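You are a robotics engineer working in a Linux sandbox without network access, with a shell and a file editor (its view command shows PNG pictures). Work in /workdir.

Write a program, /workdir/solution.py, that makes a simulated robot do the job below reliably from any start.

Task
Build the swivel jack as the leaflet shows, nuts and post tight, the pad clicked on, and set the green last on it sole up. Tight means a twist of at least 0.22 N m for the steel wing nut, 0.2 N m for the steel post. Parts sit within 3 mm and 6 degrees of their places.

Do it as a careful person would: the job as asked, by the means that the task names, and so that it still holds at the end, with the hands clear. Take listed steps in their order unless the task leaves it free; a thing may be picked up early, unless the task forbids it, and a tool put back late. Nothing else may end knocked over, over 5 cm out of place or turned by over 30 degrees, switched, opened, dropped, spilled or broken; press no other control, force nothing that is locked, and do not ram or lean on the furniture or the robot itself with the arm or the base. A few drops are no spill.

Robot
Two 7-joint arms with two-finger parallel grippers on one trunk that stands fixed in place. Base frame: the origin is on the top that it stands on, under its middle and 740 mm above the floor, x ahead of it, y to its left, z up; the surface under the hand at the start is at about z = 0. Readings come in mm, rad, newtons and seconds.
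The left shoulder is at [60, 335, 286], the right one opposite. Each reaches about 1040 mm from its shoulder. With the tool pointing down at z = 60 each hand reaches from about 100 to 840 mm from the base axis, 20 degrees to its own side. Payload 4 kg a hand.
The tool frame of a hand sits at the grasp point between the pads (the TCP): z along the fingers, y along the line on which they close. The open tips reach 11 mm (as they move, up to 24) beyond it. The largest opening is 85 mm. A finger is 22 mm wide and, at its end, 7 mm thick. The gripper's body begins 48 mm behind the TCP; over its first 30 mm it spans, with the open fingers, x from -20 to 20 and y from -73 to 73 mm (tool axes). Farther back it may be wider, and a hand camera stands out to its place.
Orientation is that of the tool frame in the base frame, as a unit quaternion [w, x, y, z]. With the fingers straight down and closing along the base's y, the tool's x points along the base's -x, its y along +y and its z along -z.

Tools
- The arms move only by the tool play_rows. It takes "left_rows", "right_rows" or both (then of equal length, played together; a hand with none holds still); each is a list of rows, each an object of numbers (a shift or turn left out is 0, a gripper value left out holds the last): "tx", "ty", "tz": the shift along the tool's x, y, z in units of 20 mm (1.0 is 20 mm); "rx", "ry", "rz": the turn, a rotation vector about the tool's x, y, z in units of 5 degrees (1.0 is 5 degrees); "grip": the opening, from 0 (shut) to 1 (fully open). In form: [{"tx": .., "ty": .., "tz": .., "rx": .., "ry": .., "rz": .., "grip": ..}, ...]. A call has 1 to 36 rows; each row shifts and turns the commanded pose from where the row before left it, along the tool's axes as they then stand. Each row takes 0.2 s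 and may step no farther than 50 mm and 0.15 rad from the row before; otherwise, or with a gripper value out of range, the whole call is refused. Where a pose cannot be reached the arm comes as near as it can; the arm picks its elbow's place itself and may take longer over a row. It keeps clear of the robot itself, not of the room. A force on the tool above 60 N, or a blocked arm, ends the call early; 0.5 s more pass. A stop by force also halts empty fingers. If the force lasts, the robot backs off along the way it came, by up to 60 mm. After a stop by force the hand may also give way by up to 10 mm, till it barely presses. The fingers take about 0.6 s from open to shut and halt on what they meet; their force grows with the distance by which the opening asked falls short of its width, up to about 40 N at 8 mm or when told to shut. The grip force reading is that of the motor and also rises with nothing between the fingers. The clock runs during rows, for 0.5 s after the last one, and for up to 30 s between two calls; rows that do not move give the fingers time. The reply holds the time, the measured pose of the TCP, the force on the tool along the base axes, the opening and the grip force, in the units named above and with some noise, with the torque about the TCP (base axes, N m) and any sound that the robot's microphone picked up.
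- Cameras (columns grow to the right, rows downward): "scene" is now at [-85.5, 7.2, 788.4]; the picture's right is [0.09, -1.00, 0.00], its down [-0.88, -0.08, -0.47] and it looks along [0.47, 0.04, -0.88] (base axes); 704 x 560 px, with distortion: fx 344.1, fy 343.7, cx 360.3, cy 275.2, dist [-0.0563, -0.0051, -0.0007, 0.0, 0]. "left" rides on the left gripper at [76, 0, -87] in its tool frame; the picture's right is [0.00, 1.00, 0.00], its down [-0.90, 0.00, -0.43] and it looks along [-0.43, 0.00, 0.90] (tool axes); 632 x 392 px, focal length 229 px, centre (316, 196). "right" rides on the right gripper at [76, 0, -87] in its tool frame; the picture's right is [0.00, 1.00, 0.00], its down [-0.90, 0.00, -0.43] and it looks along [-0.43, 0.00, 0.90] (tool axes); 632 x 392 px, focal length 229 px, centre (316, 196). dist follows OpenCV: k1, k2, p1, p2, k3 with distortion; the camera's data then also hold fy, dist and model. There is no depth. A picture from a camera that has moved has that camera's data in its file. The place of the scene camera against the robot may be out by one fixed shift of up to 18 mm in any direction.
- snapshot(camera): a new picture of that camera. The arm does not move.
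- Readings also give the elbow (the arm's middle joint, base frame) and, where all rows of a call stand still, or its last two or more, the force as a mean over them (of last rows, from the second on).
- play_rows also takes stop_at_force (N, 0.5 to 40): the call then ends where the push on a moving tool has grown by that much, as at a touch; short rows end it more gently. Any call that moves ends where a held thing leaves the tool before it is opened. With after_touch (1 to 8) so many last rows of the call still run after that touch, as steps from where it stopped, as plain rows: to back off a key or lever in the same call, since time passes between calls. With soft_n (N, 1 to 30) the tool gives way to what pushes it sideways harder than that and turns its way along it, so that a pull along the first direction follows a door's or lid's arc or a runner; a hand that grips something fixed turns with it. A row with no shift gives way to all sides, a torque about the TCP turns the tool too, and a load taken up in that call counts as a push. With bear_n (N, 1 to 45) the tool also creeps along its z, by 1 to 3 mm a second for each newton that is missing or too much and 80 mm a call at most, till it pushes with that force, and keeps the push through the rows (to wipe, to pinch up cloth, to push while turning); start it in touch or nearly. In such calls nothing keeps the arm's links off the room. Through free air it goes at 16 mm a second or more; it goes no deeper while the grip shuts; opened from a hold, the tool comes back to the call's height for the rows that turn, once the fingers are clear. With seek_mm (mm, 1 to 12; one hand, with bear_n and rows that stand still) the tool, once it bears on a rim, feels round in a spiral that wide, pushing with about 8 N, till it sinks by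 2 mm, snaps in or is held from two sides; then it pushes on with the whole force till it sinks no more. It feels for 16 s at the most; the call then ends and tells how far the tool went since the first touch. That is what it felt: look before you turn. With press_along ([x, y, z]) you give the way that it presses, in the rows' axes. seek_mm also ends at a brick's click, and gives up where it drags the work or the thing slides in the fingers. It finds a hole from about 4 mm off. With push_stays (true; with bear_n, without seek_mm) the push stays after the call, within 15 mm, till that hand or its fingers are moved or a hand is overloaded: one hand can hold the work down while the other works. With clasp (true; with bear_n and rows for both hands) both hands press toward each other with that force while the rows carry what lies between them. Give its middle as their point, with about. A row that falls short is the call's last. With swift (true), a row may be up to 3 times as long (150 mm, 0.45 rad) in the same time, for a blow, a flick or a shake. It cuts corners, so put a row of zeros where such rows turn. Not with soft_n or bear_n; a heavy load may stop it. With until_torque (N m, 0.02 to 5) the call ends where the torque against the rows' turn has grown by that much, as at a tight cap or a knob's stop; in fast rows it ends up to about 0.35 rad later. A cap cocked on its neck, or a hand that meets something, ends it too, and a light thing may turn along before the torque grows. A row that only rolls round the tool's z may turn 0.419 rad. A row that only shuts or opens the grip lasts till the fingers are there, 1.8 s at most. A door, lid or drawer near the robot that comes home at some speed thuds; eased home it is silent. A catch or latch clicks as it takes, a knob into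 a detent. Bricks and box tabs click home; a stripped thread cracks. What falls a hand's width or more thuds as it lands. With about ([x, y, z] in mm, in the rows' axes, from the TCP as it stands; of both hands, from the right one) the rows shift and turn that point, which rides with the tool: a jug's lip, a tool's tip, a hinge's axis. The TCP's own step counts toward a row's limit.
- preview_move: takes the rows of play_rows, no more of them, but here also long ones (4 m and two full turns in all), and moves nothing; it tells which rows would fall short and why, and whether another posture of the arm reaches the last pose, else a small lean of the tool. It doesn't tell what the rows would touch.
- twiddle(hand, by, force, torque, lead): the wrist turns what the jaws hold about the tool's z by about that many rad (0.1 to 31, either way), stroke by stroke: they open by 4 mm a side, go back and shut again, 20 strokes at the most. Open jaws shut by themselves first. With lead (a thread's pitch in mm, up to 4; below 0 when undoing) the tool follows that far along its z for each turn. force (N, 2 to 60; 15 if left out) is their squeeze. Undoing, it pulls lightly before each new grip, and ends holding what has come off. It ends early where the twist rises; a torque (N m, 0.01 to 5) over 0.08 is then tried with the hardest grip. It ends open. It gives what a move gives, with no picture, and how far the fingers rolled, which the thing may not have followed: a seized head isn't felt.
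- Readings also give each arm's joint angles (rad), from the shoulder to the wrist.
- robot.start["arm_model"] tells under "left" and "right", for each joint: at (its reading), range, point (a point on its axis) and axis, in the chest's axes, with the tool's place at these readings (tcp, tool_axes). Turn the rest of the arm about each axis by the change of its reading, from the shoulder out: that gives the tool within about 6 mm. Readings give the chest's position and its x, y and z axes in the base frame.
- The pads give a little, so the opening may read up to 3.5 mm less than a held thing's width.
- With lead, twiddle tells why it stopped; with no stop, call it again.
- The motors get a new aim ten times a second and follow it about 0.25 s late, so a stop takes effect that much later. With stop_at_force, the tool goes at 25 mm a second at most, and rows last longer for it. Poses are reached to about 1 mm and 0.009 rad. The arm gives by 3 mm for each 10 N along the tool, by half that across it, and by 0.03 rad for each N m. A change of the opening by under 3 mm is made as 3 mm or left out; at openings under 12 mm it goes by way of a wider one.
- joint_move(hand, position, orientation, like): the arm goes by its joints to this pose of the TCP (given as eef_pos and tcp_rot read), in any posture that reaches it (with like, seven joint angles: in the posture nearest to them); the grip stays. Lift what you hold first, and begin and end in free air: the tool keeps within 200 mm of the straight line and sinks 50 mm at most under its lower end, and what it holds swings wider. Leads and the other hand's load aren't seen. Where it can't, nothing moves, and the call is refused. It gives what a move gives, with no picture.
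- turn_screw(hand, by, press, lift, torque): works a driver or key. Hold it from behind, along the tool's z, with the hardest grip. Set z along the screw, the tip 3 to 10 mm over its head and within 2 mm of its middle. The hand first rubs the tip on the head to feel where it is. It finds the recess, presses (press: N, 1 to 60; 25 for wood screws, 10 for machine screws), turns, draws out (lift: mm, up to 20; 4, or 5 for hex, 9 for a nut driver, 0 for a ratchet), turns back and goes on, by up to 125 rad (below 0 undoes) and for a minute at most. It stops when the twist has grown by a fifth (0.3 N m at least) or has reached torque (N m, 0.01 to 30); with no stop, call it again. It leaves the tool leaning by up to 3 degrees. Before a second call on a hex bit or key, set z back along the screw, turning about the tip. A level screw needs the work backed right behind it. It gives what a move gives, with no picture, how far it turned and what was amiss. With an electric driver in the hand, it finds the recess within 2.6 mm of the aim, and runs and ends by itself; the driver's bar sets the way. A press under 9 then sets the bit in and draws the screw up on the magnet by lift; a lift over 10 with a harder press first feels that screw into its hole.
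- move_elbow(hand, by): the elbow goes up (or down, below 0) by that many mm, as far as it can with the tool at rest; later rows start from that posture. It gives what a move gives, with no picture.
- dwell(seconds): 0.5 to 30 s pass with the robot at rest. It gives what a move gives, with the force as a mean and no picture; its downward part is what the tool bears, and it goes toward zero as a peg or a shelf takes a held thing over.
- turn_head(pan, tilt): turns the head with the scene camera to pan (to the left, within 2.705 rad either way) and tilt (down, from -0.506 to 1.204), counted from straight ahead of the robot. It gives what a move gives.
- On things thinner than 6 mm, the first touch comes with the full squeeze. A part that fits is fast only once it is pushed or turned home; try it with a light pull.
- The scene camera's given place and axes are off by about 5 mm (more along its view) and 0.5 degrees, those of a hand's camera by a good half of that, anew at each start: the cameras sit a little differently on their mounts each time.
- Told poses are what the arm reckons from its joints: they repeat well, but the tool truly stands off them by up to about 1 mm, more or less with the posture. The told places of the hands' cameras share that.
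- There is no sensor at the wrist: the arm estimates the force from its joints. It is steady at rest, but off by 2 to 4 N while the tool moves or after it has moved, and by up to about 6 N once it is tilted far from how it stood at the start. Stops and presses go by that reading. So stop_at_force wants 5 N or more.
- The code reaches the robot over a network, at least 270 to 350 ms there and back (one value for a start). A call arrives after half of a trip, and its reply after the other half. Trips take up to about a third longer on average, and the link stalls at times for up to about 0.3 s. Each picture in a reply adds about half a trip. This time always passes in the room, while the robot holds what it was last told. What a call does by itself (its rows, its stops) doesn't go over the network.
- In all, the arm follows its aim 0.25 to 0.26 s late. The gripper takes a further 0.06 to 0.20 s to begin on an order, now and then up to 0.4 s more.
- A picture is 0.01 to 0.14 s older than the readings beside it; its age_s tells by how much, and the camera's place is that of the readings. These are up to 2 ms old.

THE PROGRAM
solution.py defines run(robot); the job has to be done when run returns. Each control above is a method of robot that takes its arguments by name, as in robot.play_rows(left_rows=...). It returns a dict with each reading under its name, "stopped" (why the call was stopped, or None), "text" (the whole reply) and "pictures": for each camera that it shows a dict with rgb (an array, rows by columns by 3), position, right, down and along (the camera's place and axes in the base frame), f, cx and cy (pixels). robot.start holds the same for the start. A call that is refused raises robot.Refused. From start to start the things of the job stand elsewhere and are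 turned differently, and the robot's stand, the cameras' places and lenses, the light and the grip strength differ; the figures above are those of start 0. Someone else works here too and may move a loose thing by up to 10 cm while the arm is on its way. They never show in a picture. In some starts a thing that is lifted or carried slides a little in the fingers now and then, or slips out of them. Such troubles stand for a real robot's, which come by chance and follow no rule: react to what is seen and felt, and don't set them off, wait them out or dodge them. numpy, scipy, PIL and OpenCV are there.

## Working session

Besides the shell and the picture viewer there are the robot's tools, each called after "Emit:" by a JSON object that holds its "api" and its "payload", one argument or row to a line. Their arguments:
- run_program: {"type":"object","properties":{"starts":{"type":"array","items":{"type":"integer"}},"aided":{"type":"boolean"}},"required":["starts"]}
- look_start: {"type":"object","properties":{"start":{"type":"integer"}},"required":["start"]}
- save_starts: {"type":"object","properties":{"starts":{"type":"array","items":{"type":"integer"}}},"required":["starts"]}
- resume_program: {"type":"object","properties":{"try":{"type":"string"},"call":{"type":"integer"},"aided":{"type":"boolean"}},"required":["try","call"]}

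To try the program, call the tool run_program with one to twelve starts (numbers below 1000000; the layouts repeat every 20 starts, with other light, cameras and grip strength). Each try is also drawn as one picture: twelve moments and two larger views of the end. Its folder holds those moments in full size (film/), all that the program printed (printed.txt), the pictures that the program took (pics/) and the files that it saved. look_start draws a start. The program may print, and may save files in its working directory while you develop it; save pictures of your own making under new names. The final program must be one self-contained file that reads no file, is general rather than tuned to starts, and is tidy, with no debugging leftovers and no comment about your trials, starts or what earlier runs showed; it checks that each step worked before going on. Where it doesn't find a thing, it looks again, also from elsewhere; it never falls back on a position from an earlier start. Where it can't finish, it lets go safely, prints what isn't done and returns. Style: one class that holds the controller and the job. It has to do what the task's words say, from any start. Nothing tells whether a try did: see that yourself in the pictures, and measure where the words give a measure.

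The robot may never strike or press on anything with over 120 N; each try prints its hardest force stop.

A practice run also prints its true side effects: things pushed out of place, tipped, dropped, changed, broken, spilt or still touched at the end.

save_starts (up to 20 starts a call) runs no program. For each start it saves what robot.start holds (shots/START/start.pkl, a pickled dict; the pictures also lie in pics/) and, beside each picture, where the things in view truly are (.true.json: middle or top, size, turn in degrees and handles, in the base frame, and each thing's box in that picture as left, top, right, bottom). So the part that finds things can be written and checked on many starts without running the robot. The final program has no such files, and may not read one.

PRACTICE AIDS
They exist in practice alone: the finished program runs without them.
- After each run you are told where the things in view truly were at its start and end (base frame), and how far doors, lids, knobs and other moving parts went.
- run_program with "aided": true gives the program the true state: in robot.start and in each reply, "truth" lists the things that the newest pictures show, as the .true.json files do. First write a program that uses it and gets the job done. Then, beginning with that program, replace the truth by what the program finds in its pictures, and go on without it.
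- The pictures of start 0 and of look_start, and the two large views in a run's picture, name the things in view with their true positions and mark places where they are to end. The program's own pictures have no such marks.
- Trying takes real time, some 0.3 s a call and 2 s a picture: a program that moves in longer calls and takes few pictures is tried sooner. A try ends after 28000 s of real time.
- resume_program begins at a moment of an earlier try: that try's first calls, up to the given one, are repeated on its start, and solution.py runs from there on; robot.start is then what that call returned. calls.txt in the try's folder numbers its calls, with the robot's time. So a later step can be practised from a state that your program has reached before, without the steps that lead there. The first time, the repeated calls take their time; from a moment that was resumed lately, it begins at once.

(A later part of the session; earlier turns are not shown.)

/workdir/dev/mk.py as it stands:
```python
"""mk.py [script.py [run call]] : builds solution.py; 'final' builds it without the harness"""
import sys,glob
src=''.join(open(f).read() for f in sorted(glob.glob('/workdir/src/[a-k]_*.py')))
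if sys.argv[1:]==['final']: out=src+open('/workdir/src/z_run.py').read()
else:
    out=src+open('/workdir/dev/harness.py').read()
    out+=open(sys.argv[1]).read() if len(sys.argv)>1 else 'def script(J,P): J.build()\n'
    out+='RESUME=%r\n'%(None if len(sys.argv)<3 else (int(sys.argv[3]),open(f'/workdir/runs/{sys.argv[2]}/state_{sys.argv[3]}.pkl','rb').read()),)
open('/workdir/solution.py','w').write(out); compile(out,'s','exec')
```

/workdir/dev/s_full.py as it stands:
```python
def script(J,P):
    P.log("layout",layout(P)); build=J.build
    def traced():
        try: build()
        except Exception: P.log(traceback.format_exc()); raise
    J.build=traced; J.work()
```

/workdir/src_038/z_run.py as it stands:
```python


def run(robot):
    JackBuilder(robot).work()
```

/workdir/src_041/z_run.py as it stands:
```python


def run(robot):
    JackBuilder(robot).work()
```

```bash
cd /workdir; sed -n '460,$p' src/i_put.py; cat dev/s_drag.py; cat /tmp/t1.py; cat dev/dw.py
```

```text
            self.things.append(thing)
            seat = place.seats()[0]
            thing.T, height = T, T[2, 3] - seat[2, 3]
            seats = [seat @ spin(yaw_between(seat, T) + yaw) for yaw in range(0, 360, thing.shape.period or 15)]
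            if height < 3 and not place.sweep:
                if place.finish(thing, hand, seats[0]):
                    return True
                continue
            goal = min((seat @ thing.grip for seat in seats), key=lambda goal: abs(
                winding(hand, goal) - place.sweep / 2) + 30 * strain_at(hand, goal))
            at = shifted(goal, max(height, place.drop) * UP)
            if self.go(hand, shifted(at, 40 * UP), [at]) and not self.glide(hand, at, 5, stop_at_force=9):
                self.set_opening(hand, 0)
                if abs(self.width(hand) - thing.width) < 4:
                    self.note_held(hand, thing, inverse(thing.grip), self.look(hand))
                    if self.complete(hand, place, goal):
                        return True
                    continue
            self.set_opening(hand, thing.width + 18)
            self.rise(hand, 50)
        if thing.hand is None:
            self.forget(thing)
        return False

    def put_down(self, hand):
        """Sets what the hand holds, if anything, on a free spot of the board, about as it hangs in the hand."""
        askew, thing = not self.holding(hand), self.held[hand]
        if thing is None:
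            return
        shape, erect = thing.shape, upright(self.tool(hand)) @ thing.in_hand
        rests = [self.levelled(shape, T) for T in (self.tool(hand) @ thing.in_hand, erect)]
        T = next((T for T in rests if slant_of(T @ inverse(thing.in_hand)) < 60), erect)
        if askew:  # it may hang a good deal lower than it was gripped
            self.rise(hand, 30)
            thing.in_hand = inverse(self.tool(hand)) @ T
        for spot, turn in product(self.free_spots(thing), (0, yaw_between(T, thing.T))):
            seat = self.settled(shape, pose(spot) @ spin(turn) @ pose(turn=T[:3, :3]) @ pose(-shape.middle))
            goal = seat @ inverse(thing.in_hand)
            if clearance(shape, shifted(seat, 3 * UP), self.obstacles(), 1) > 0 and self.travel(
                    hand, self.hover(hand, goal, 25), [goal]):
                break
        lowest = apply(self.tool(hand) @ thing.in_hand, thing.shape.corners)[:, 2].min()
        self.glide(hand, shifted(self.aimed[hand], -(lowest + 30 * askew) * UP), 4, stop_at_force=7)
        self.let_go(hand, 60)

    def pinches(self, thing):
        """Ways to close the fingers on the thing's body just anyhow, as (cost, hand, the tool's pose, width)."""
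        points, body = apply(thing.T, thing.shape.skin), apply(thing.T, thing.shape.solids[0].corners.mean(0))
        for yaw, lean, aside in product(range(0, 360, 15), (0, 12, -12, 28, -28), (0, 7, -7)):
            T = shifted(pointing_down(yaw, lean), body) @ pose((aside, 0, -17))
            local = apply(inverse(T), points)
            sides = np.percentile(local[np.abs(local[:, 0]) < 13, 1], (0, 100))
            T, width = T @ pose((0, sides.mean(), 0)), np.ptp(sides)
            if width < FULLY_OPEN - 10:
                tips = apply(T, box((-11, 11), (-width / 2 - 12, 0, width / 2 + 12), (finger_tip(0.7 * width),)))
                lift = (self.floor_under(tips, 1) + 0.5 - tips[:, 2]).max()
                depth = body[2] + 3.5 - apply(T, (-aside, 0, finger_tip(width)))[2] - lift
                for hand in HANDS if depth > 1 else ():
                    at = shifted(T, lift * UP)
                    cost = width / 6 + 20 / depth + abs(lean) / 20 + abs(aside) / 8 + overwound(hand, at)
                    cost += strain_at(hand, at, shifted(at, 60 * UP)) + 2 * self.wariness(hand, at)
                    yield cost, hand, at, width

    def shift(self, thing):
        """Takes a thing that no proper grip serves from whichever side has room, and lays it on a free spot."""
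        options = ((hand, at, width) for cost, hand, at, width in sorted(self.pinches(thing), key=lambda way: way[0])
                   if cost < np.inf and self.fits_at(hand, at, width + 10, self.obstacles()))
        for hand, at, width in islice(options, 8):
            self.make_way(hand)
            self.shun(hand, at)
            if self.travel(hand, self.hover(hand, at, 50), [at], width + 10):
                self.descend(hand, at, width + 10)
                self.set_opening(hand, 0)
                if self.width(hand) > 2.5:
                    self.note_held(hand, thing, inverse(self.tool(hand)) @ thing.T, self.look(hand))
                else:
                    self.empty.append(apply(thing.T, thing.shape.middle))
                self.lift(hand, 40)
                self.put_down(hand)
                return
        self.draw_out(thing)

    def touches(self, thing):
        """Ways to draw the thing aside under the shut fingertips, as (cost, hand, the tool's pose, the direction)."""
        points, others = apply(thing.T, thing.shape.skin), self.obstacles(thing)
        top = np.r_[apply(thing.T, thing.shape.middle)[:2], points[:, 2].max()]
        for way in heading(self.bed.T[:3, 0]) + np.arange(0, 360, 45):
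            ahead, aside = spin(way)[:3, :2].T
            if any(clearance(thing.shape, shifted(thing.T, far * ahead + 3 * UP), others, 1) < -1.5
                   for far in (10, 20, 35)):
                continue
            for yaw, lean, share in product(range(0, 360, 90), (0, 20, 40, 55), (-0.5, 0.1, 0.75)):
                T = pose(turn=lean * aside) @ pointing_down(way + yaw)
                tips = apply(T, box((-11, 11), (-7, 7), (finger_tip(0),)))
                edge = tips[np.argsort(tips @ (UP + ahead / 10))[:2]].mean(0)
                at = shifted(T, top + share * ((points - top) @ ahead).max() * ahead - edge)
                for hand in HANDS:
                    cost = 2 * share + lean / 20 + overwound(hand, at) + 2 * self.wariness(hand, at)
                    yield cost + strain_at(hand, at, shifted(at, 60 * UP)), hand, at, ahead

    def draw_out(self, thing):
        """Bears on a thing that lies in a corner and slides it toward the open."""
        options = ((hand, at, ahead) for cost, hand, at, ahead in sorted(self.touches(thing), key=lambda way: way[0])
                   if cost < np.inf and all(self.fits_at(hand, shifted(at, far * ahead), 0, self.obstacles(thing))
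                                            for far in (0, 12, 24, 35)))
        for hand, at, ahead in islice(options, 8):
            self.make_way(hand)
            self.shun(hand, at)
            if self.travel(hand, self.hover(hand, at, 50), [at, shifted(at, 35 * ahead)], 0):
                self.descend(hand, at, 0)
                self.press(hand, 8)
                if self.height_over(hand, at) > -0.6 * np.ptp(apply(thing.T, thing.shape.corners)[:, 2]):
                    self.press(hand, 8, 35 * ahead)
                else:
                    self.empty.append(apply(thing.T, thing.shape.middle))
                self.rise(hand, 70, 10)
                return

    # ------------------------------------------------------------ places

    def place(self, seats, **more):
        """Where a part can go, and how it is put there.

        keyed: the turn between seats that are alike; 0 if any turn will do.
        entry, drop, nearly: the heights over its seat at which it first touches, is let go, and counts as down.
        slant, sweep: how far the tool may lean, and must be able to roll.
        fine: it has to be measured from two sides.
        """
        usual = dict(on=None, keyed=0, entry=0, drop=0, nearly=4.5, slant=51, sweep=0, fine=False, tries=3,
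                     sight=self.sight, fix=self.slide_in, finish=self.seated)
        return Record(seats=seats, **{**usual, **more})

    def place_on(self, base, x, y, z, entry, offset=np.eye(4), **more):
        """A place over a point of a built part, z above the bed's underside, reached `entry` below first touch."""
        def seats():
            return [pose((*apply(base.T, (x, y, 0))[:2], self.bed.T[2, 3] + z), self.bed.T[:3, :3]) @ offset]
        return self.place(seats, on=base, entry=entry, **more)

    def thread_tip(self, base, *at):
        T = base.T @ pose(at)
        return Record(name="thread", shape=THREAD_TIP, T=T, on_bed=inverse(self.bed.T) @ T)

    def free_spots(self, thing):
        """A few spots on the board with room around them for the thing and a hand, and last its own."""
        shape, others, apart, needed = thing.shape, self.obstacles(thing)[2:], [], thing.shape.radius + 12
        spots = [apply(self.bed.T, (x, y, 0)) for x in range(-330, 331, 30) for y in range(-45, 166, 30)]
        spots = [(min(np.linalg.norm((apply(T, other.skin) - spot)[:, :2], axis=1).min() for other, T in others), spot)
                 for spot in spots if np.allclose(self.floor_under(spot + turned((needed, 0))), BOARD_TOP, atol=2)]
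        spots.sort(key=lambda pair: np.linalg.norm(pair[1][:2] - (380, 0)) / 12 - min(pair[0], shape.radius + 55))
        for room, spot in spots:
            if len(apart) < 4 and room > needed and all(np.linalg.norm(spot - other) > 80 for other in apart):
                apart.append(spot)
        return [*apart, apply(thing.T, shape.middle)]

    def leading_to(self, place, thing, poses):
        """Those of the poses from which the thing could be taken to the place with little trouble."""
        actual, rated = thing.T, []
        for T in poses:
            thing.T = T
            rated += [(plan.cost, T) for plan in islice(self.plans(thing, place), 1)]
        thing.T = actual
        slack = 4 if thing.shape.edge_holds else 1.5  # a hand that lies low finds room at few of them
        return [T for cost, T in rated if cost < min(cost for cost, _ in rated) + slack]

    def resting_places(self, thing, place):
        """Places on the board from which the thing is easier to take: standing, about to tip upright, or lying."""
        shape, spots, now = thing.shape, self.free_spots(thing), self.aliases(thing)[0]
        hinge, fallen = spin(heading(-now[2, :3]) * bool(shape.period))[:3, 1], tilt_of(now) > 45

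        def laid(turn, span, onward):
            poses = [self.settled(shape, pose(spot, (0, 0, yaw)) @ turn @ pose(-shape.middle))
                     for yaw in range(0, span, 45 if span * len(spots) > 900 else 30) for spot in spots]
            even = [T for T in poses if np.ptp([self.floor_under(apply(T, shape.skin), rim) for rim in (-5, 10)]) < 1]
            return self.leading_to(onward, thing, even or poses)
        standing = laid(np.eye(4), shape.period or 1, place) if shape.leans else []
        for lean in shape.leans[:None if fallen else 1] if standing else ():
            seats = [self.settled(shape, T @ pose(turn=lean * hinge)) for T in standing]
            leaning = dict(drop=3, slant=67) if lean else {}
            place = self.place(seats.copy, keyed=shape.period, fix=self.set_down, **leaning)
            yield place
        if fallen:
            level = pose(turn=LYING) if tilt_of(now) > 150 else self.levelled(shape, now)
            seats = laid(spin(-heading(level[:3, 2])) @ pose(turn=level[:3, :3]), 360, place)
            if seats:
                yield self.place(seats.copy, keyed=360, drop=2, fix=self.set_down)

    def fetch(self, name, place):
        """Picks up a part of that name in a grip that suits the place, by way of the board if no one grip serves."""
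        stuck, misses = False, 0
        for attempt in range(16):
            for hand in HANDS:
                self.put_down(hand)
            if misses == 3:  # another part may have been taken for it
                self.take_stock([view for hand in HANDS for view in self.look_around(hand, -3 * attempt)])
                misses = 0
            thing = self.loose(name)
            for target in chain([place], self.resting_places(thing, place)):
                plan = self.approach(thing, target)
                if plan or not self.knows(thing):
                    break
            if plan and self.take(thing, plan):
                if target is place:
                    return thing, plan
                self.deliver(plan.hand, plan.seat, target)
                stuck, misses = False, 0
            else:
                misses += 1
                if self.knows(thing) and thing.hand is None:
                    if stuck:
                        self.shift(thing)
                    self.forget(thing)
                    stuck = not stuck
        raise RuntimeError(f"the {name} could not be picked up")

    def fit_part(self, name, place):
        """Fetches a part of that name and puts it in its place."""
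        for _ in range(5):
            thing, plan = self.fetch(name, place)
            if self.deliver(plan.hand, plan.seat, place) or self.rescue(plan.hand, thing, place):
                return thing
        raise RuntimeError(f"the {name} could not be put in its place")

def script(J,P):
    n=layout(P); P.log("layout",n); J.survey(); bed=J.bed
    def true(name):
        J.look('scene'); r=P.rec[-1].get('truth',[]); P.log('TRUE',[(x['name'],apply(inverse(bed.T),x['centre']).round().tolist(),x['tilt']) for x in r if x['name'].endswith(name)])
    J.fit_part("index block", J.place_on(bed, INDEX, 0, 10, 12, keyed=180))
    foot = J.fit_part("spindle foot", J.place_on(bed, SPINDLE, 0, 10, 24, keyed=180))
    s=1 if n%2 else -1
    todo=[('sleeve',(43,38*s),(90,0,0)),('collar',(-19,-30*s),UPRIGHT),('pad',(52,-22*s),UPRIGHT),('saddle',(-19,36*s),UPRIGHT)]
    for name,xy,turn in todo:
        S=KINDS[name]; seats=[J.settled(S,bed.T@pose((*xy,0),turn)@pose(-S.middle))]
        J.fit_part(name,J.place(seats.copy,keyed=180*(name=='sleeve'),drop=20*(name=='sleeve'),fix=J.set_down)).score=0.02
    J.fit_part("bearing ring", J.place_on(foot, 0, 0, 28, 39))
    arm = J.fit_part("swivel arm", J.place_on(foot, 0, 0, 36, 31, keyed=360, nearly=6.5, tries=4, fix=J.ease_on, finish=J.press_hub))
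    J.fit_part("index pin", J.place_on(arm, INDEX - SPINDLE, 0, 20, 30, drop=20, fix=J.start_in, finish=J.lock_arm))
    for t in list(J.things):
        if t.name in('sleeve','collar','pad','saddle'): J.forget(t)
    for h in HANDS: J.park(h)
    for name in('sleeve','collar','pad','saddle'): true(name)
    J.fit_part("collar", J.place_on(foot, 0, 0, 50, 17))
    for name, z in (("sleeve", 50), ("spacer", 108), ("spacer", 118), ("saddle", 128)):
        saddle = J.fit_part(name, J.place_on(arm, ROD - SPINDLE, 0, z, 138 - z))
    J.fit_part("pad", J.place_on(saddle, 0, 0, 144, 6, fine=True, finish=J.click_on))
exec(open('/workdir/dev/dw.py').read())
ims=[]
for run,n0,xy in (('040_start61',215,(222,230)),):
    J,V=replay(run,n0+25)
    T=pose((*xy,24)); S=KINDS['collar']; k=0
    for n,v in V.items():
        if n<n0 or v.hand=='scene': continue
        O=[(s,t) for s,t in J.obstacles() if s is not S]
        sh=unhidden(v,apply(T,S.skin[::7]),O).mean()
        if sh>0.5 and k<8:
            k+=1; mark_plates(v,J.built()); ev=evidence_of(v,GREY,O); T2=fit(S,T,[v],(2,2,.1,.1,.1,1),(3,2,2),O)
            c=J.candidates(['collar'],[v],O)[:2]
            print(n,v.hand,round(sh,2),'col',round(colour_match(S,T2,v,ev,1)[0],2),'edge',round(edge_support(S,T2,[v],O),2),[(round(float(s),2),rv(t)[:3]) for s,_,t in c])
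            ims.append(overlay(v,[(S,T2)],160,O,pad=2.5))
            w=Record(**vars(v)); w.rgb=np.dstack([ev*255,(v.colours==TEAL)*255,v.bare*255]).astype('u1'); ims.append(overlay(w,[(S,T2)],160,O,pad=2.5))
    del V
sheet(ims,8)
J,V=replay('040_start61',240); J.things=[t for t in J.things if t.name not in('collar','pad','saddle','sleeve')]
vs=[V[n] for n in (228,231,245,318,327)]+[v for n,v in V.items() if 222<n<245 and v.hand!='scene' and n not in(228,231)]
for v in vs: mark_plates(v,J.built())
J.spot(J.missing(),vs); print([(t.name,round(t.score,2),rv(t.T)) for t in J.things[-4:]])
J.spot(['collar'],vs,.3); print([(t.name,round(t.score,2),rv(t.T)) for t in J.things[-1:]])
import sys,glob,json,pickle,time;sys.path.append('/workdir/dev')
import os; os.chdir('/workdir')
_s=''.join(open(_f).read() for _f in sorted(glob.glob('/workdir/src/[a-k]_*.py'))); open('/tmp/all.py','w').write(_s); exec(compile(_s,'/tmp/all.py','exec'))
import cam
np.set_printoptions(suppress=True,precision=2,linewidth=200)
def mkview(p):
    c=cam.load(p); R=np.column_stack([c['right'],c['down'],c['along']]); R=Rotation.from_matrix(R).as_matrix()
    v=Record(name=p,rgb=c['rgb'],T=pose(c['position'],R),f=c['f'],centre=np.array([c['cx']-.5,c['cy']-.5])); v.told=v.T.copy()
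    v.tones=cv2.GaussianBlur(np.sqrt(c['rgb'].astype('f4')/255),(0,0),.6)
    free=np.ones(c['rgb'].shape[:2],np.uint8)
    cv2.fillPoly(free,[np.array([[0,392],[0,380],[85,302],[150,285],[212,225],[250,225],[250,270],[228,310],[228,345],[405,345],[405,310],[385,270],[385,225],[430,225],[490,285],[550,300],[632,370],[632,392]])],0)
    v.free=free>0
    return v
def views(run,cam_): return [mkview(f[:-4]) for f in sorted(glob.glob(f'runs/{run}/pics/*_{cam_}.png'))]
def asc(v): return dict(position=v.T[:3,3],right=v.T[:3,0],down=v.T[:3,1],along=v.T[:3,2],f=v.f,cx=v.centre[0]+.5,cy=v.centre[1]+.5,rgb=v.rgb)
def overlay(v,items,size=300,others=(),pad=1.25,text=None):
    shape,T=items[0]; px,_=project(v,apply(T,shape.corners)); c=(px.min(0)+px.max(0))/2; S=size/(min(700,np.ptp(px,axis=0).max()*pad)+6)
    M=np.array([[S,0,size/2-S*c[0]],[0,S,size/2-S*c[1]]]); im=cv2.warpAffine(v.rgb[:,:,::-1],M,(size,size),flags=cv2.INTER_CUBIC)
    for shape,T in items:
        for p in project(v,apply(T,shape.points[visible_edges(shape,T,v,others)]))[0]:
            q=(p*S+M[:,2]); cv2.circle(im,tuple((q*16).astype(int)),12,(255,0,255),-1,cv2.LINE_AA,4)
    cv2.putText(im,text or getattr(v,'name','').split('/')[-1],(2,10),0,.35,(0,255,255),1)
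    return im
def sheet(ims,cols,out='view/a.png'):
    h=max(i.shape[0] for i in ims); w=max(i.shape[1] for i in ims); M=np.zeros((-(-len(ims)//cols)*h,cols*w,3),'u1')
    for k,i in enumerate(ims): M[k//cols*h:k//cols*h+i.shape[0],k%cols*w:k%cols*w+i.shape[1]]=i
    cv2.imwrite(out,M)
def rv(T): return np.r_[T[:3,3],np.degrees(Rotation.from_matrix(T[:3,:3]).as_rotvec())]
def truth(n):
    T={}
    for f in glob.glob(f'shots/{n%20}/pics/*.true.json'):
        for x in json.load(open(f))['things']: T[(x['name'],tuple(x['centre']))]=x
    return list(T.values())
def truebed(n):
    p=[t for t in truth(n) if t['name']=='brass last pin'][0]['centre']; return pose((p[0]-186.9,p[1]+189.9,14),(0,0,-90))
def near(V,P,n,dmax=300):
    out=[(np.linalg.norm(v.T[:3,3]-P),i) for i,v in enumerate(V) if unhidden(v,P+box((-12,12),(-12,12),(0,)),()).all()]
    return [V[i] for d,i in sorted(out)[:n] if d<dmax]
exec(open('/workdir/dev/harness.py').read())
NAMES={'spindle foot':'spindle foot','steel washer':'washer','index block':'index block','brass bearing ring':'bearing ring','swivel arm':'swivel arm','black collar':'collar','brass last pin':'brass pin','red index pin':'index pin','long toe sleeve':'sleeve','yellow spacer':'spacer','toe saddle':'saddle','green last':'last','steel wing nut':'wing nut','steel post':'post','rubber toe pad':'pad'}
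def rdir(run): return glob.glob(f'/workdir/runs/{run}*')[0] if '_start' not in run else '/workdir/runs/'+run
def replay(run,call=None):
    """controller in the saved state at or before `call`, and all views of the run by call number"""
    d=rdir(run); R=pickle.load(open(d+'/replies.pkl','rb')); J=JackBuilder(Record(start=R[0]))
    ns=sorted(int(f.split('_')[-1][:-4]) for f in glob.glob(d+'/state_*.pkl')); base=ns[-1]-len(R)+1
    n=ns[0] if call is None else max([k for k in ns if k<=call] or ns[:1]); restore(J,pickle.load(open(f'{d}/state_{n}.pkl','rb')))
    snaps=[i for i,r in enumerate(R) if isinstance(r,dict) and i and r.get('name','snapshot' if r.get('pictures') else '')=='snapshot']
    files=sorted(glob.glob(d+'/pics/*.png'),key=lambda f:int(f.split('/')[-1].split('_')[0]))[-len(snaps):] if snaps else []; V={}
    for i,r in enumerate(R):
        if isinstance(r,dict) and 'left_eef_pos' in r: J.reading=r
        if i in snaps:
            f=files[snaps.index(i)]; h=f.split('_')[-1][:-4]; c=dict(r['pictures'][h]); c['rgb']=cam.load(f[:-4])['rgb']; v=J.view_of(h,c); v.rgb=c['rgb']; v.name=f'#{i+base} {h}'; v.hand=h; v.tool=J.tool(h) if h in HANDS else None; v.reading=J.reading; V[i+base]=v
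    return J,V
def compare(J,n):
    out=[]
    for t in truth(n):
        if t['name'] not in NAMES: continue
        c=[(np.linalg.norm(apply(x.T,x.shape.middle)-t['centre']),x) for x in J.things if x.name==NAMES[t['name']]]
        if not c: out.append(f"{t['name']} MISSING {t['centre']}"); continue
        d,x=min(c,key=lambda a:a[0]); tl=tilt_of(x.T)
        if d>2.5 or abs(tl-t['tilt'])>5 or x.score<.25: out.append(f"{x.name} d{d:.1f} tilt {tl:.0f}/{t['tilt']} s{x.score:.2f}")
    return out
def load(run,n):
    R=pickle.load(open(rdir(run)+'/replies.pkl','rb')); J=JackBuilder(Record(start=R[0])); restore(J,pickle.load(open(rdir(run)+f'/state_{n}.pkl','rb')))
    J.reading=[r for r in R[:n+1] if isinstance(r,dict) and 'left_eef_pos' in r][-1]; J.aimed={h:J.tool(h) for h in HANDS}; return J
```

```bash
cd /workdir; cp solution.py final_041.py; python3 dev/mk.py dev/s_full.py
```

```text
(no output)
```

Emit:
{"api": "run_program", "payload": {
  "starts": [150,151,152,153,154,155,156,157,158,159]
}}

```text
start 150: the program ran to its end; ended at 1726 s after 810 calls; force stops 0; side effects: none; picture: runs/042_start150/film.png
truly, at the start (base frame, mm): spindle foot middle [431.0, 462.0, 40.0], turned -90.0 degrees; steel washer middle [223.0, 585.0, 22.0], turned -90.0 degrees; steel washer middle [273.0, 585.0, 22.0], turned -90.0 degrees; index block middle [248.0, 503.0, 25.0], turned -90.0 degrees; brass bearing ring middle [193.0, -171.0, 16.0], turned -75.0 degrees; swivel arm middle [439.0, 288.0, 63.0], turned -91.0 degrees; black collar middle [325.0, -38.0, 16.0], turned 13.0 degrees; brass last pin middle [438.0, 23.0, 33.0], turned -90.0 degrees; red index pin middle [368.0, 89.0, 21.0], turned 104.0 degrees; long toe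 sleeve middle [397.0, -90.0, 41.0], turned -79.0 degrees; yellow spacer middle [341.0, -132.0, 17.0], turned -156.0 degrees; yellow spacer middle [112.0, 64.0, 5.0], turned -44.0 degrees; toe saddle middle [397.0, -193.0, 23.0], turned 38.0 degrees; green last middle [441.0, 604.0, 66.0], turned 24.0 degrees; steel wing nut middle [149.0, -28.0, 9.0], turned -108.0 degrees; steel wing nut middle [147.0, -78.0, 9.0], turned 35.0 degrees
truly, at the end (base frame, mm): spindle foot middle [251.0, 284.0, 52.0], turned -90.0 degrees; steel washer middle [304.0, 283.0, 36.0], turned -108.0 degrees; steel washer middle [198.0, 283.0, 36.0], turned 113.0 degrees; index block middle [251.0, 196.0, 37.0], turned -90.0 degrees; brass bearing ring middle [251.0, 283.0, 46.0], turned -105.0 degrees; swivel arm middle [251.0, 216.0, 101.0], turned -90.0 degrees; black collar middle [251.0, 283.0, 68.0], turned 13.0 degrees; brass last pin middle [251.0, 284.0, 107.0], turned -120.0 degrees; red index pin middle [251.0, 196.0, 60.0], turned -96.0 degrees; long toe sleeve middle [251.0, 144.0, 93.0], turned -49.0 degrees; green last middle [250.0, 220.0, 154.0], turned -90.0 degrees; steel wing nut middle [304.0, 283.0, 48.0], turned 144.0 degrees; steel wing nut middle [198.0, 283.0, 48.0], turned -5.0 degrees; steel post middle [251.0, 284.0, 86.0], turned 132.0 degrees; far heel margin middle [342.0, -673.0, 186.0], turned to 74.5 degrees (shut 0.0, open 80.0); near heel margin middle [283.0, -673.0, 186.0], turned to 77.1 degrees (shut 0.0, open 80.0)
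truly, parts that move: far heel margin turns from 0 (shut) to 80 (open) degrees: 74.5 at the start, 74.5 to 74.5 on the way, 74.5 at the end; near heel margin turns from 0 (shut) to 80 (open) degrees: 77.1 at the start, 77.1 to 77.1 on the way, 77.1 at the end
The jack is built and the last sits on it.

start 151: the program ran to its end; ended at 1403 s after 686 calls; force stops 0; side effects: none; picture: runs/042_start151/film.png
truly, at the start (base frame, mm): spindle foot middle [253.0, 408.0, 40.0], turned -90.0 degrees; steel washer middle [223.0, 585.0, 22.0], turned -90.0 degrees; steel washer middle [273.0, 585.0, 22.0], turned -90.0 degrees; brass bearing ring middle [207.0, -194.0, 16.0], turned 108.0 degrees; swivel arm middle [421.0, 135.0, 63.0], turned 107.0 degrees; black collar middle [252.0, -128.0, 16.0], turned -101.0 degrees; brass last pin middle [438.0, 23.0, 33.0], turned -90.0 degrees; red index pin middle [454.0, -164.0, 21.0], turned -12.0 degrees; long toe sleeve middle [402.0, -6.0, 41.0], turned -30.0 degrees; yellow spacer middle [303.0, -77.0, 17.0], turned 126.0 degrees; yellow spacer middle [169.0, -22.0, 17.0], turned -103.0 degrees; toe saddle middle [439.0, -229.0, 16.0], turned 125.0 degrees; green last middle [474.0, 531.0, 66.0], turned 2.0 degrees; steel wing nut middle [210.0, 35.0, 21.0], turned 135.0 degrees; steel wing nut middle [239.0, -13.0, 21.0], turned 2.0 degrees; steel post middle [146.0, 41.0, 14.0], turned 146.0 degrees
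truly, at the end (base frame, mm): spindle foot middle [251.0, 284.0, 52.0], turned -90.0 degrees; steel washer middle [305.0, 283.0, 36.0], turned -90.0 degrees; steel washer middle [198.0, 283.0, 36.0], turned -113.0 degrees; index block middle [251.0, 196.0, 37.0], turned -90.0 degrees; brass bearing ring middle [252.0, 284.0, 46.0], turned -134.0 degrees; swivel arm middle [252.0, 216.0, 101.0], turned -90.0 degrees; black collar middle [251.0, 284.0, 68.0], turned -102.0 degrees; brass last pin middle [251.0, 284.0, 107.0], turned -165.0 degrees; red index pin middle [251.0, 196.0, 60.0], turned 101.0 degrees; long toe sleeve middle [252.0, 144.0, 93.0], turned -23.0 degrees; yellow spacer middle [252.0, 143.0, 127.0], turned -103.0 degrees; green last middle [251.0, 218.0, 154.0], turned -90.0 degrees; steel wing nut middle [304.0, 283.0, 48.0], turned -143.0 degrees; steel wing nut middle [198.0, 283.0, 48.0], turned -7.0 degrees; steel post middle [251.0, 284.0, 86.0], turned 148.0 degrees; far heel margin middle [342.0, -673.0, 186.0], turned to 74.5 degrees (shut 0.0, open 80.0)
truly, parts that move: far heel margin turns from 0 (shut) to 80 (open) degrees: 74.5 at the start, 74.5 to 74.5 on the way, 74.5 at the end
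The jack is built and the last sits on it.

start 152: the program ran to its end; ended at 1584 s after 753 calls; force stops 0; side effects: none; picture: runs/042_start152/film.png
truly, at the start (base frame, mm): spindle foot middle [333.0, 550.0, 36.0], turned -87.0 degrees; steel washer middle [273.0, 485.0, 22.0], turned -90.0 degrees; steel washer middle [323.0, 485.0, 22.0], turned -90.0 degrees; index block middle [226.0, 412.0, 25.0], turned -103.0 degrees; brass bearing ring middle [117.0, -191.0, 4.0], turned 8.0 degrees; swivel arm middle [436.0, 113.0, 63.0], turned 83.0 degrees; black collar middle [323.0, -272.0, 16.0], turned -90.0 degrees; brass last pin middle [488.0, -77.0, 33.0], turned -90.0 degrees; red index pin middle [418.0, -236.0, 21.0], turned 47.0 degrees; long toe sleeve middle [474.0, -239.0, 41.0], turned 88.0 degrees; yellow spacer middle [367.0, -122.0, 17.0], turned -76.0 degrees; yellow spacer middle [355.0, -70.0, 17.0], turned 5.0 degrees; toe saddle middle [432.0, -166.0, 23.0], turned -17.0 degrees; green last middle [459.0, 378.0, 66.0], turned -90.0 degrees; steel wing nut middle [282.0, -40.0, 21.0], turned -172.0 degrees; steel wing nut middle [165.0, -4.0, 9.0], turned 125.0 degrees
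truly, at the end (base frame, mm): spindle foot middle [301.0, 184.0, 52.0], turned -90.0 degrees; steel washer middle [248.0, 183.0, 36.0], turned -89.0 degrees; steel washer middle [354.0, 183.0, 36.0], turned -90.0 degrees; index block middle [301.0, 95.0, 37.0], turned -90.0 degrees; brass bearing ring middle [301.0, 183.0, 46.0], turned 1.0 degrees; swivel arm middle [301.0, 116.0, 101.0], turned -90.0 degrees; black collar middle [301.0, 184.0, 68.0], turned -90.0 degrees; brass last pin middle [301.0, 184.0, 107.0], turned -90.0 degrees; red index pin middle [301.0, 95.0, 60.0], turned 37.0 degrees; long toe sleeve middle [301.0, 43.0, 93.0], turned 81.0 degrees; green last middle [300.0, 119.0, 154.0], turned -91.0 degrees; steel wing nut middle [354.0, 183.0, 48.0], turned -139.0 degrees; steel wing nut middle [248.0, 183.0, 48.0], turned 118.0 degrees; steel post middle [301.0, 184.0, 86.0], turned 166.0 degrees; near heel margin middle [334.0, -773.0, 186.0], turned to 77.1 degrees (shut 0.0, open 80.0); far heel margin middle [392.0, -773.0, 186.0], turned to 74.5 degrees (shut 0.0, open 80.0)
truly, parts that move: near heel margin turns from 0 (shut) to 80 (open) degrees: 77.1 at the start, 77.1 to 77.1 on the way, 77.1 at the end; far heel margin turns from 0 (shut) to 80 (open) degrees: 74.5 at the start, 74.5 to 74.5 on the way, 74.5 at the end
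The jack is built and the last sits on it.

start 153: the program ran to its end; ended at 1476 s after 729 calls; force stops 0; side effects: none; picture: runs/042_start153/film.png
truly, at the start (base frame, mm): spindle foot middle [303.0, 308.0, 40.0], turned -90.0 degrees; steel washer middle [273.0, 485.0, 22.0], turned -90.0 degrees; steel washer middle [323.0, 485.0, 22.0], turned -90.0 degrees; index block middle [298.0, 403.0, 25.0], turned -90.0 degrees; brass bearing ring middle [91.0, -181.0, 4.0], turned -179.0 degrees; swivel arm middle [448.0, 115.0, 63.0], turned -90.0 degrees; black collar middle [362.0, -181.0, 16.0], turned 13.0 degrees; brass last pin middle [488.0, -77.0, 33.0], turned -90.0 degrees; red index pin middle [494.0, 200.0, 21.0], turned -3.0 degrees; long toe sleeve middle [452.0, -244.0, 41.0], turned -137.0 degrees; yellow spacer middle [161.0, -38.0, 5.0], turned -74.0 degrees; yellow spacer middle [291.0, -163.0, 17.0], turned -27.0 degrees; toe saddle middle [403.0, -272.0, 23.0], turned -90.0 degrees; green last middle [478.0, 417.0, 66.0], turned -94.0 degrees; steel wing nut middle [229.0, -131.0, 21.0], turned -98.0 degrees; steel wing nut middle [179.0, -100.0, 9.0], turned -99.0 degrees
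truly, at the end (base frame, mm): spindle foot middle [300.0, 183.0, 52.0], turned -90.0 degrees; steel washer middle [354.0, 183.0, 36.0], turned -90.0 degrees; steel washer middle [249.0, 183.0, 36.0], turned -90.0 degrees; index block middle [301.0, 95.0, 37.0], turned -90.0 degrees; brass bearing ring middle [300.0, 183.0, 46.0], turned -180.0 degrees; swivel arm middle [300.0, 115.0, 101.0], turned -90.0 degrees; black collar middle [300.0, 182.0, 68.0], turned 15.0 degrees; brass last pin middle [300.0, 183.0, 107.0], turned -90.0 degrees; red index pin middle [300.0, 95.0, 60.0], turned 72.0 degrees; long toe sleeve middle [300.0, 43.0, 93.0], turned -137.0 degrees; yellow spacer middle [300.0, 43.0, 137.0], turned -74.0 degrees; yellow spacer middle [300.0, 43.0, 127.0], turned -27.0 degrees; green last middle [300.0, 117.0, 154.0], turned -90.0 degrees; steel wing nut middle [248.0, 183.0, 48.0], turned 122.0 degrees; steel wing nut middle [354.0, 183.0, 48.0], turned 12.0 degrees; steel post middle [300.0, 183.0, 86.0], turned -124.0 degrees
The jack is built and the last sits on it.

start 154: the program ran to its end; ended at 1478 s after 748 calls; force stops 0; side effects: none; picture: runs/042_start154/film.png
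truly, at the start (base frame, mm): spindle foot middle [253.0, 358.0, 40.0], turned -90.0 degrees; steel washer middle [273.0, 535.0, 22.0], turned -90.0 degrees; index block middle [365.0, 597.0, 22.0], turned 124.0 degrees; brass bearing ring middle [40.0, -178.0, 4.0], turned 83.0 degrees; swivel arm middle [398.0, 165.0, 63.0], turned -90.0 degrees; black collar middle [289.0, -145.0, 16.0], turned -153.0 degrees; brass last pin middle [438.0, -27.0, 33.0], turned -90.0 degrees; red index pin middle [432.0, 35.0, 21.0], turned 105.0 degrees; long toe sleeve middle [389.0, -100.0, 41.0], turned 8.0 degrees; yellow spacer middle [115.0, -121.0, 5.0], turned 102.0 degrees; yellow spacer middle [184.0, -98.0, 17.0], turned -158.0 degrees; toe saddle middle [422.0, -197.0, 23.0], turned -155.0 degrees; green last middle [417.0, 403.0, 66.0], turned 85.0 degrees; steel wing nut middle [127.0, 77.0, 9.0], turned 72.0 degrees; steel wing nut middle [149.0, 0.0, 9.0], turned -102.0 degrees; steel post middle [268.0, 6.0, 26.0], turned 115.0 degrees
truly, at the end (base frame, mm): spindle foot middle [251.0, 233.0, 52.0], turned -90.0 degrees; steel washer middle [304.0, 233.0, 36.0], turned -99.0 degrees; steel washer middle [199.0, 233.0, 36.0], turned -90.0 degrees; index block middle [251.0, 145.0, 37.0], turned 90.0 degrees; brass bearing ring middle [250.0, 233.0, 46.0], turned 83.0 degrees; swivel arm middle [251.0, 166.0, 101.0], turned -90.0 degrees; black collar middle [251.0, 233.0, 68.0], turned -153.0 degrees; brass last pin middle [251.0, 233.0, 107.0], turned -127.0 degrees; red index pin middle [251.0, 145.0, 60.0], turned 38.0 degrees; long toe sleeve middle [251.0, 93.0, 93.0], turned 16.0 degrees; yellow spacer middle [250.0, 93.0, 137.0], turned -157.0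 degrees; green last middle [250.0, 168.0, 154.0], turned -90.0 degrees; steel wing nut middle [198.0, 233.0, 48.0], turned -129.0 degrees; steel wing nut middle [304.0, 233.0, 48.0], turned -138.0 degrees; steel post middle [251.0, 233.0, 86.0], turned 151.0 degrees; far heel margin middle [342.0, -723.0, 186.0], turned to 74.5 degrees (shut 0.0, open 80.0)
truly, parts that move: far heel margin turns from 0 (shut) to 80 (open) degrees: 74.5 at the start, 74.5 to 74.5 on the way, 74.5 at the end
The jack is built and the last sits on it.

start 155: the program ran to its end; ended at 1451 s after 702 calls; force stops 0; side effects: none; picture: runs/042_start155/film.png
truly, at the start (base frame, mm): spindle foot middle [303.0, 308.0, 40.0], turned -90.0 degrees; steel washer middle [273.0, 485.0, 22.0], turned -90.0 degrees; steel washer middle [323.0, 485.0, 22.0], turned -90.0 degrees; index block middle [298.0, 403.0, 25.0], turned -90.0 degrees; brass bearing ring middle [240.0, -284.0, 16.0], turned -56.0 degrees; swivel arm middle [448.0, 115.0, 63.0], turned -90.0 degrees; black collar middle [332.0, -261.0, 16.0], turned -128.0 degrees; brass last pin middle [488.0, -77.0, 33.0], turned -90.0 degrees; red index pin middle [455.0, -158.0, 21.0], turned -94.0 degrees; long toe sleeve middle [452.0, -277.0, 41.0], turned -140.0 degrees; yellow spacer middle [139.0, -165.0, 5.0], turned 163.0 degrees; yellow spacer middle [329.0, -76.0, 17.0], turned 67.0 degrees; toe saddle middle [514.0, -241.0, 23.0], turned 95.0 degrees; green last middle [460.0, 498.0, 66.0], turned 80.0 degrees; steel wing nut middle [224.0, -175.0, 20.0], turned 74.0 degrees; steel wing nut middle [328.0, -193.0, 20.0], turned -96.0 degrees
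truly, at the end (base frame, mm): spindle foot middle [302.0, 183.0, 52.0], turned -90.0 degrees; steel washer middle [354.0, 183.0, 36.0], turned -111.0 degrees; steel washer middle [248.0, 182.0, 36.0], turned -92.0 degrees; index block middle [302.0, 95.0, 37.0], turned -90.0 degrees; brass bearing ring middle [301.0, 183.0, 46.0], turned -58.0 degrees; swivel arm middle [301.0, 115.0, 101.0], turned -91.0 degrees; black collar middle [302.0, 183.0, 68.0], turned -130.0 degrees; brass last pin middle [302.0, 183.0, 107.0], turned -91.0 degrees; red index pin middle [301.0, 95.0, 60.0], turned -170.0 degrees; long toe sleeve middle [300.0, 43.0, 93.0], turned 171.0 degrees; yellow spacer middle [300.0, 43.0, 137.0], turned 139.0 degrees; yellow spacer middle [300.0, 43.0, 127.0], turned 61.0 degrees; green last middle [301.0, 118.0, 154.0], turned -90.0 degrees; steel wing nut middle [354.0, 183.0, 48.0], turned 136.0 degrees; steel wing nut middle [248.0, 183.0, 48.0], turned 116.0 degrees; steel post middle [302.0, 183.0, 86.0], turned 64.0 degrees
The jack is built and the last sits on it.

start 156: the program ran to its end; ended at 1717 s after 807 calls; force stops 0; side effects: none; picture: runs/042_start156/film.png
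truly, at the start (base frame, mm): spindle foot middle [303.0, 208.0, 40.0], turned -90.0 degrees; steel washer middle [273.0, 385.0, 22.0], turned -90.0 degrees; steel washer middle [323.0, 385.0, 22.0], turned -90.0 degrees; index block middle [240.0, 304.0, 25.0], turned 104.0 degrees; brass bearing ring middle [254.0, -392.0, 16.0], turned -118.0 degrees; swivel arm middle [477.0, -42.0, 63.0], turned -89.0 degrees; black collar middle [268.0, -216.0, 16.0], turned 106.0 degrees; brass last pin middle [488.0, -177.0, 33.0], turned -90.0 degrees; red index pin middle [420.0, -76.0, 21.0], turned -60.0 degrees; long toe sleeve middle [522.0, -271.0, 41.0], turned 90.0 degrees; yellow spacer middle [256.0, -159.0, 17.0], turned -165.0 degrees; yellow spacer middle [42.0, -96.0, 5.0], turned -56.0 degrees; toe saddle middle [462.0, -342.0, 23.0], turned 18.0 degrees; green last middle [477.0, 383.0, 66.0], turned 66.0 degrees; steel wing nut middle [185.0, -146.0, 9.0], turned -128.0 degrees; steel wing nut middle [339.0, -271.0, 21.0], turned 10.0 degrees
truly, at the end (base frame, mm): spindle foot middle [302.0, 83.0, 52.0], turned -90.0 degrees; steel washer middle [354.0, 84.0, 36.0], turned -90.0 degrees; steel washer middle [248.0, 83.0, 36.0], turned -90.0 degrees; index block middle [301.0, -4.0, 37.0], turned 90.0 degrees; brass bearing ring middle [302.0, 84.0, 46.0], turned -118.0 degrees; swivel arm middle [302.0, 16.0, 101.0], turned -90.0 degrees; black collar middle [302.0, 83.0, 68.0], turned 120.0 degrees; brass last pin middle [302.0, 83.0, 107.0], turned -91.0 degrees; red index pin middle [301.0, -5.0, 60.0], turned -36.0 degrees; long toe sleeve middle [302.0, -57.0, 93.0], turned 111.0 degrees; yellow spacer middle [301.0, -56.0, 127.0], turned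 -164.0 degrees; yellow spacer middle [302.0, -57.0, 137.0], turned -61.0 degrees; green last middle [302.0, 18.0, 154.0], turned -90.0 degrees; steel wing nut middle [354.0, 83.0, 48.0], turned 121.0 degrees; steel wing nut middle [248.0, 83.0, 48.0], turned 34.0 degrees; steel post middle [302.0, 83.0, 86.0], turned 33.0 degrees
The jack is built and the last sits on it.

start 157: the program ran to its end; ended at 1478 s after 738 calls; force stops 0; side effects: none; picture: runs/042_start157/film.png
truly, at the start (base frame, mm): spindle foot middle [303.0, 358.0, 40.0], turned -90.0 degrees; steel washer middle [273.0, 535.0, 22.0], turned -90.0 degrees; steel washer middle [323.0, 535.0, 22.0], turned -90.0 degrees; index block middle [203.0, 487.0, 22.0], turned -43.0 degrees; brass bearing ring middle [91.0, -185.0, 4.0], turned 41.0 degrees; swivel arm middle [448.0, 165.0, 63.0], turned -90.0 degrees; black collar middle [338.0, -87.0, 16.0], turned 33.0 degrees; brass last pin middle [488.0, -27.0, 33.0], turned -90.0 degrees; red index pin middle [442.0, 0.0, 21.0], turned -105.0 degrees; long toe sleeve middle [400.0, 83.0, 41.0], turned -77.0 degrees; yellow spacer middle [187.0, -15.0, 5.0], turned -63.0 degrees; yellow spacer middle [125.0, -38.0, 5.0], turned 117.0 degrees; toe saddle middle [409.0, -163.0, 23.0], turned -134.0 degrees; green last middle [559.0, 498.0, 63.0], turned -46.0 degrees; steel wing nut middle [199.0, 84.0, 9.0], turned 69.0 degrees; steel wing nut middle [272.0, -75.0, 21.0], turned 156.0 degrees
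truly, at the end (base frame, mm): spindle foot middle [302.0, 233.0, 52.0], turned -90.0 degrees; steel washer middle [354.0, 233.0, 36.0], turned -68.0 degrees; steel washer middle [248.0, 233.0, 36.0], turned -90.0 degrees; index block middle [301.0, 145.0, 37.0], turned -90.0 degrees; brass bearing ring middle [301.0, 233.0, 46.0], turned 37.0 degrees; swivel arm middle [302.0, 165.0, 101.0], turned -90.0 degrees; black collar middle [302.0, 233.0, 68.0], turned 32.0 degrees; brass last pin middle [302.0, 233.0, 107.0], turned -93.0 degrees; red index pin middle [302.0, 145.0, 60.0], turned 125.0 degrees; long toe sleeve middle [302.0, 93.0, 93.0], turned -82.0 degrees; green last middle [301.0, 169.0, 154.0], turned -90.0 degrees; steel wing nut middle [354.0, 233.0, 48.0], turned 146.0 degrees; steel wing nut middle [248.0, 233.0, 48.0], turned -121.0 degrees; steel post middle [302.0, 233.0, 86.0], turned 138.0 degrees; near heel margin middle [333.0, -723.0, 186.0], turned to 77.1 degrees (shut 0.0, open 80.0); far heel margin middle [392.0, -723.0, 186.0], turned to 74.5 degrees (shut 0.0, open 80.0)
truly, parts that move: near heel margin turns from 0 (shut) to 80 (open) degrees: 77.1 at the start, 77.1 to 77.1 on the way, 77.1 at the end; far heel margin turns from 0 (shut) to 80 (open) degrees: 74.5 at the start, 74.5 to 74.5 on the way, 74.5 at the end
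The jack is built and the last sits on it.

start 158: the program ran to its end; ended at 1718 s after 853 calls; force stops 0; side effects: none; picture: runs/042_start158/film.png
truly, at the start (base frame, mm): spindle foot middle [303.0, 308.0, 40.0], turned -90.0 degrees; steel washer middle [273.0, 485.0, 22.0], turned -90.0 degrees; steel washer middle [323.0, 485.0, 22.0], turned -90.0 degrees; index block middle [347.0, 426.0, 25.0], turned -91.0 degrees; brass bearing ring middle [239.0, -245.0, 16.0], turned -56.0 degrees; swivel arm middle [450.0, 139.0, 63.0], turned 125.0 degrees; black collar middle [322.0, -163.0, 16.0], turned -81.0 degrees; brass last pin middle [488.0, -77.0, 33.0], turned -90.0 degrees; red index pin middle [457.0, -158.0, 21.0], turned -94.0 degrees; long toe sleeve middle [445.0, -196.0, 41.0], turned 93.0 degrees; yellow spacer middle [146.0, -162.0, 5.0], turned -150.0 degrees; yellow spacer middle [174.0, 33.0, 5.0], turned -141.0 degrees; toe saddle middle [491.0, -238.0, 23.0], turned -174.0 degrees; green last middle [459.0, 378.0, 66.0], turned -90.0 degrees; steel wing nut middle [198.0, -66.0, 9.0], turned 91.0 degrees; steel wing nut middle [384.0, -257.0, 20.0], turned 98.0 degrees
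truly, at the end (base frame, mm): spindle foot middle [300.0, 184.0, 52.0], turned -90.0 degrees; steel washer middle [355.0, 183.0, 36.0], turned -91.0 degrees; steel washer middle [248.0, 183.0, 36.0], turned -90.0 degrees; index block middle [301.0, 95.0, 37.0], turned 90.0 degrees; brass bearing ring middle [300.0, 184.0, 46.0], turned -55.0 degrees; swivel arm middle [302.0, 116.0, 101.0], turned -89.0 degrees; black collar middle [300.0, 183.0, 68.0], turned -80.0 degrees; brass last pin middle [300.0, 184.0, 107.0], turned -89.0 degrees; red index pin middle [302.0, 95.0, 60.0], turned 125.0 degrees; long toe sleeve middle [303.0, 44.0, 93.0], turned 172.0 degrees; green last middle [299.0, 119.0, 154.0], turned -90.0 degrees; steel wing nut middle [354.0, 183.0, 48.0], turned 128.0 degrees; steel wing nut middle [248.0, 183.0, 48.0], turned 113.0 degrees; steel post middle [300.0, 184.0, 86.0], turned 133.0 degrees; near heel margin middle [334.0, -773.0, 186.0], turned to 77.1 degrees (shut 0.0, open 80.0); far heel margin middle [392.0, -773.0, 186.0], turned to 74.5 degrees (shut 0.0, open 80.0)
truly, parts that move: near heel margin turns from 0 (shut) to 80 (open) degrees: 77.1 at the start, 77.1 to 77.1 on the way, 77.1 at the end; far heel margin turns from 0 (shut) to 80 (open) degrees: 74.5 at the start, 74.5 to 74.5 on the way, 74.5 at the end
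The jack is built and the last sits on it.

start 159: the program ran to its end; ended at 1753 s after 854 calls; force stops 0; side effects: none; picture: runs/042_start159/film.png
truly, at the start (base frame, mm): spindle foot middle [253.0, 358.0, 40.0], turned -90.0 degrees; steel washer middle [223.0, 535.0, 22.0], turned -90.0 degrees; steel washer middle [273.0, 535.0, 22.0], turned -90.0 degrees; index block middle [248.0, 453.0, 25.0], turned -90.0 degrees; brass bearing ring middle [216.0, -245.0, 16.0], turned 92.0 degrees; swivel arm middle [398.0, 165.0, 63.0], turned -90.0 degrees; black collar middle [285.0, -242.0, 16.0], turned -162.0 degrees; brass last pin middle [438.0, -27.0, 33.0], turned -90.0 degrees; red index pin middle [414.0, -125.0, 21.0], turned 36.0 degrees; long toe sleeve middle [377.0, -55.0, 41.0], turned 134.0 degrees; yellow spacer middle [193.0, -111.0, 17.0], turned -65.0 degrees; yellow spacer middle [338.0, -151.0, 17.0], turned 94.0 degrees; toe saddle middle [435.0, -222.0, 23.0], turned 166.0 degrees; green last middle [377.0, 428.0, 66.0], turned 91.0 degrees; steel wing nut middle [151.0, 44.0, 9.0], turned -69.0 degrees; steel wing nut middle [130.0, -6.0, 9.0], turned -177.0 degrees
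truly, at the end (base frame, mm): spindle foot middle [251.0, 233.0, 52.0], turned -90.0 degrees; steel washer middle [304.0, 233.0, 36.0], turned -112.0 degrees; steel washer middle [198.0, 233.0, 36.0], turned -112.0 degrees; index block middle [250.0, 145.0, 37.0], turned -90.0 degrees; brass bearing ring middle [251.0, 233.0, 46.0], turned 1.0 degrees; swivel arm middle [251.0, 166.0, 101.0], turned -90.0 degrees; black collar middle [251.0, 234.0, 68.0], turned -90.0 degrees; brass last pin middle [251.0, 234.0, 107.0], turned -93.0 degrees; red index pin middle [251.0, 145.0, 60.0], turned 79.0 degrees; long toe sleeve middle [251.0, 94.0, 93.0], turned 135.0 degrees; yellow spacer middle [251.0, 93.0, 127.0], turned 95.0 degrees; green last middle [251.0, 168.0, 154.0], turned -90.0 degrees; steel wing nut middle [303.0, 233.0, 48.0], turned 133.0 degrees; steel wing nut middle [197.0, 233.0, 48.0], turned -124.0 degrees; steel post middle [251.0, 233.0, 86.0], turned -98.0 degrees; far heel margin middle [342.0, -723.0, 186.0], turned to 74.5 degrees (shut 0.0, open 80.0)
truly, parts that move: far heel margin turns from 0 (shut) to 80 (open) degrees: 74.5 at the start, 74.5 to 74.5 on the way, 74.5 at the end
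The jack is built and the last sits on it.
```

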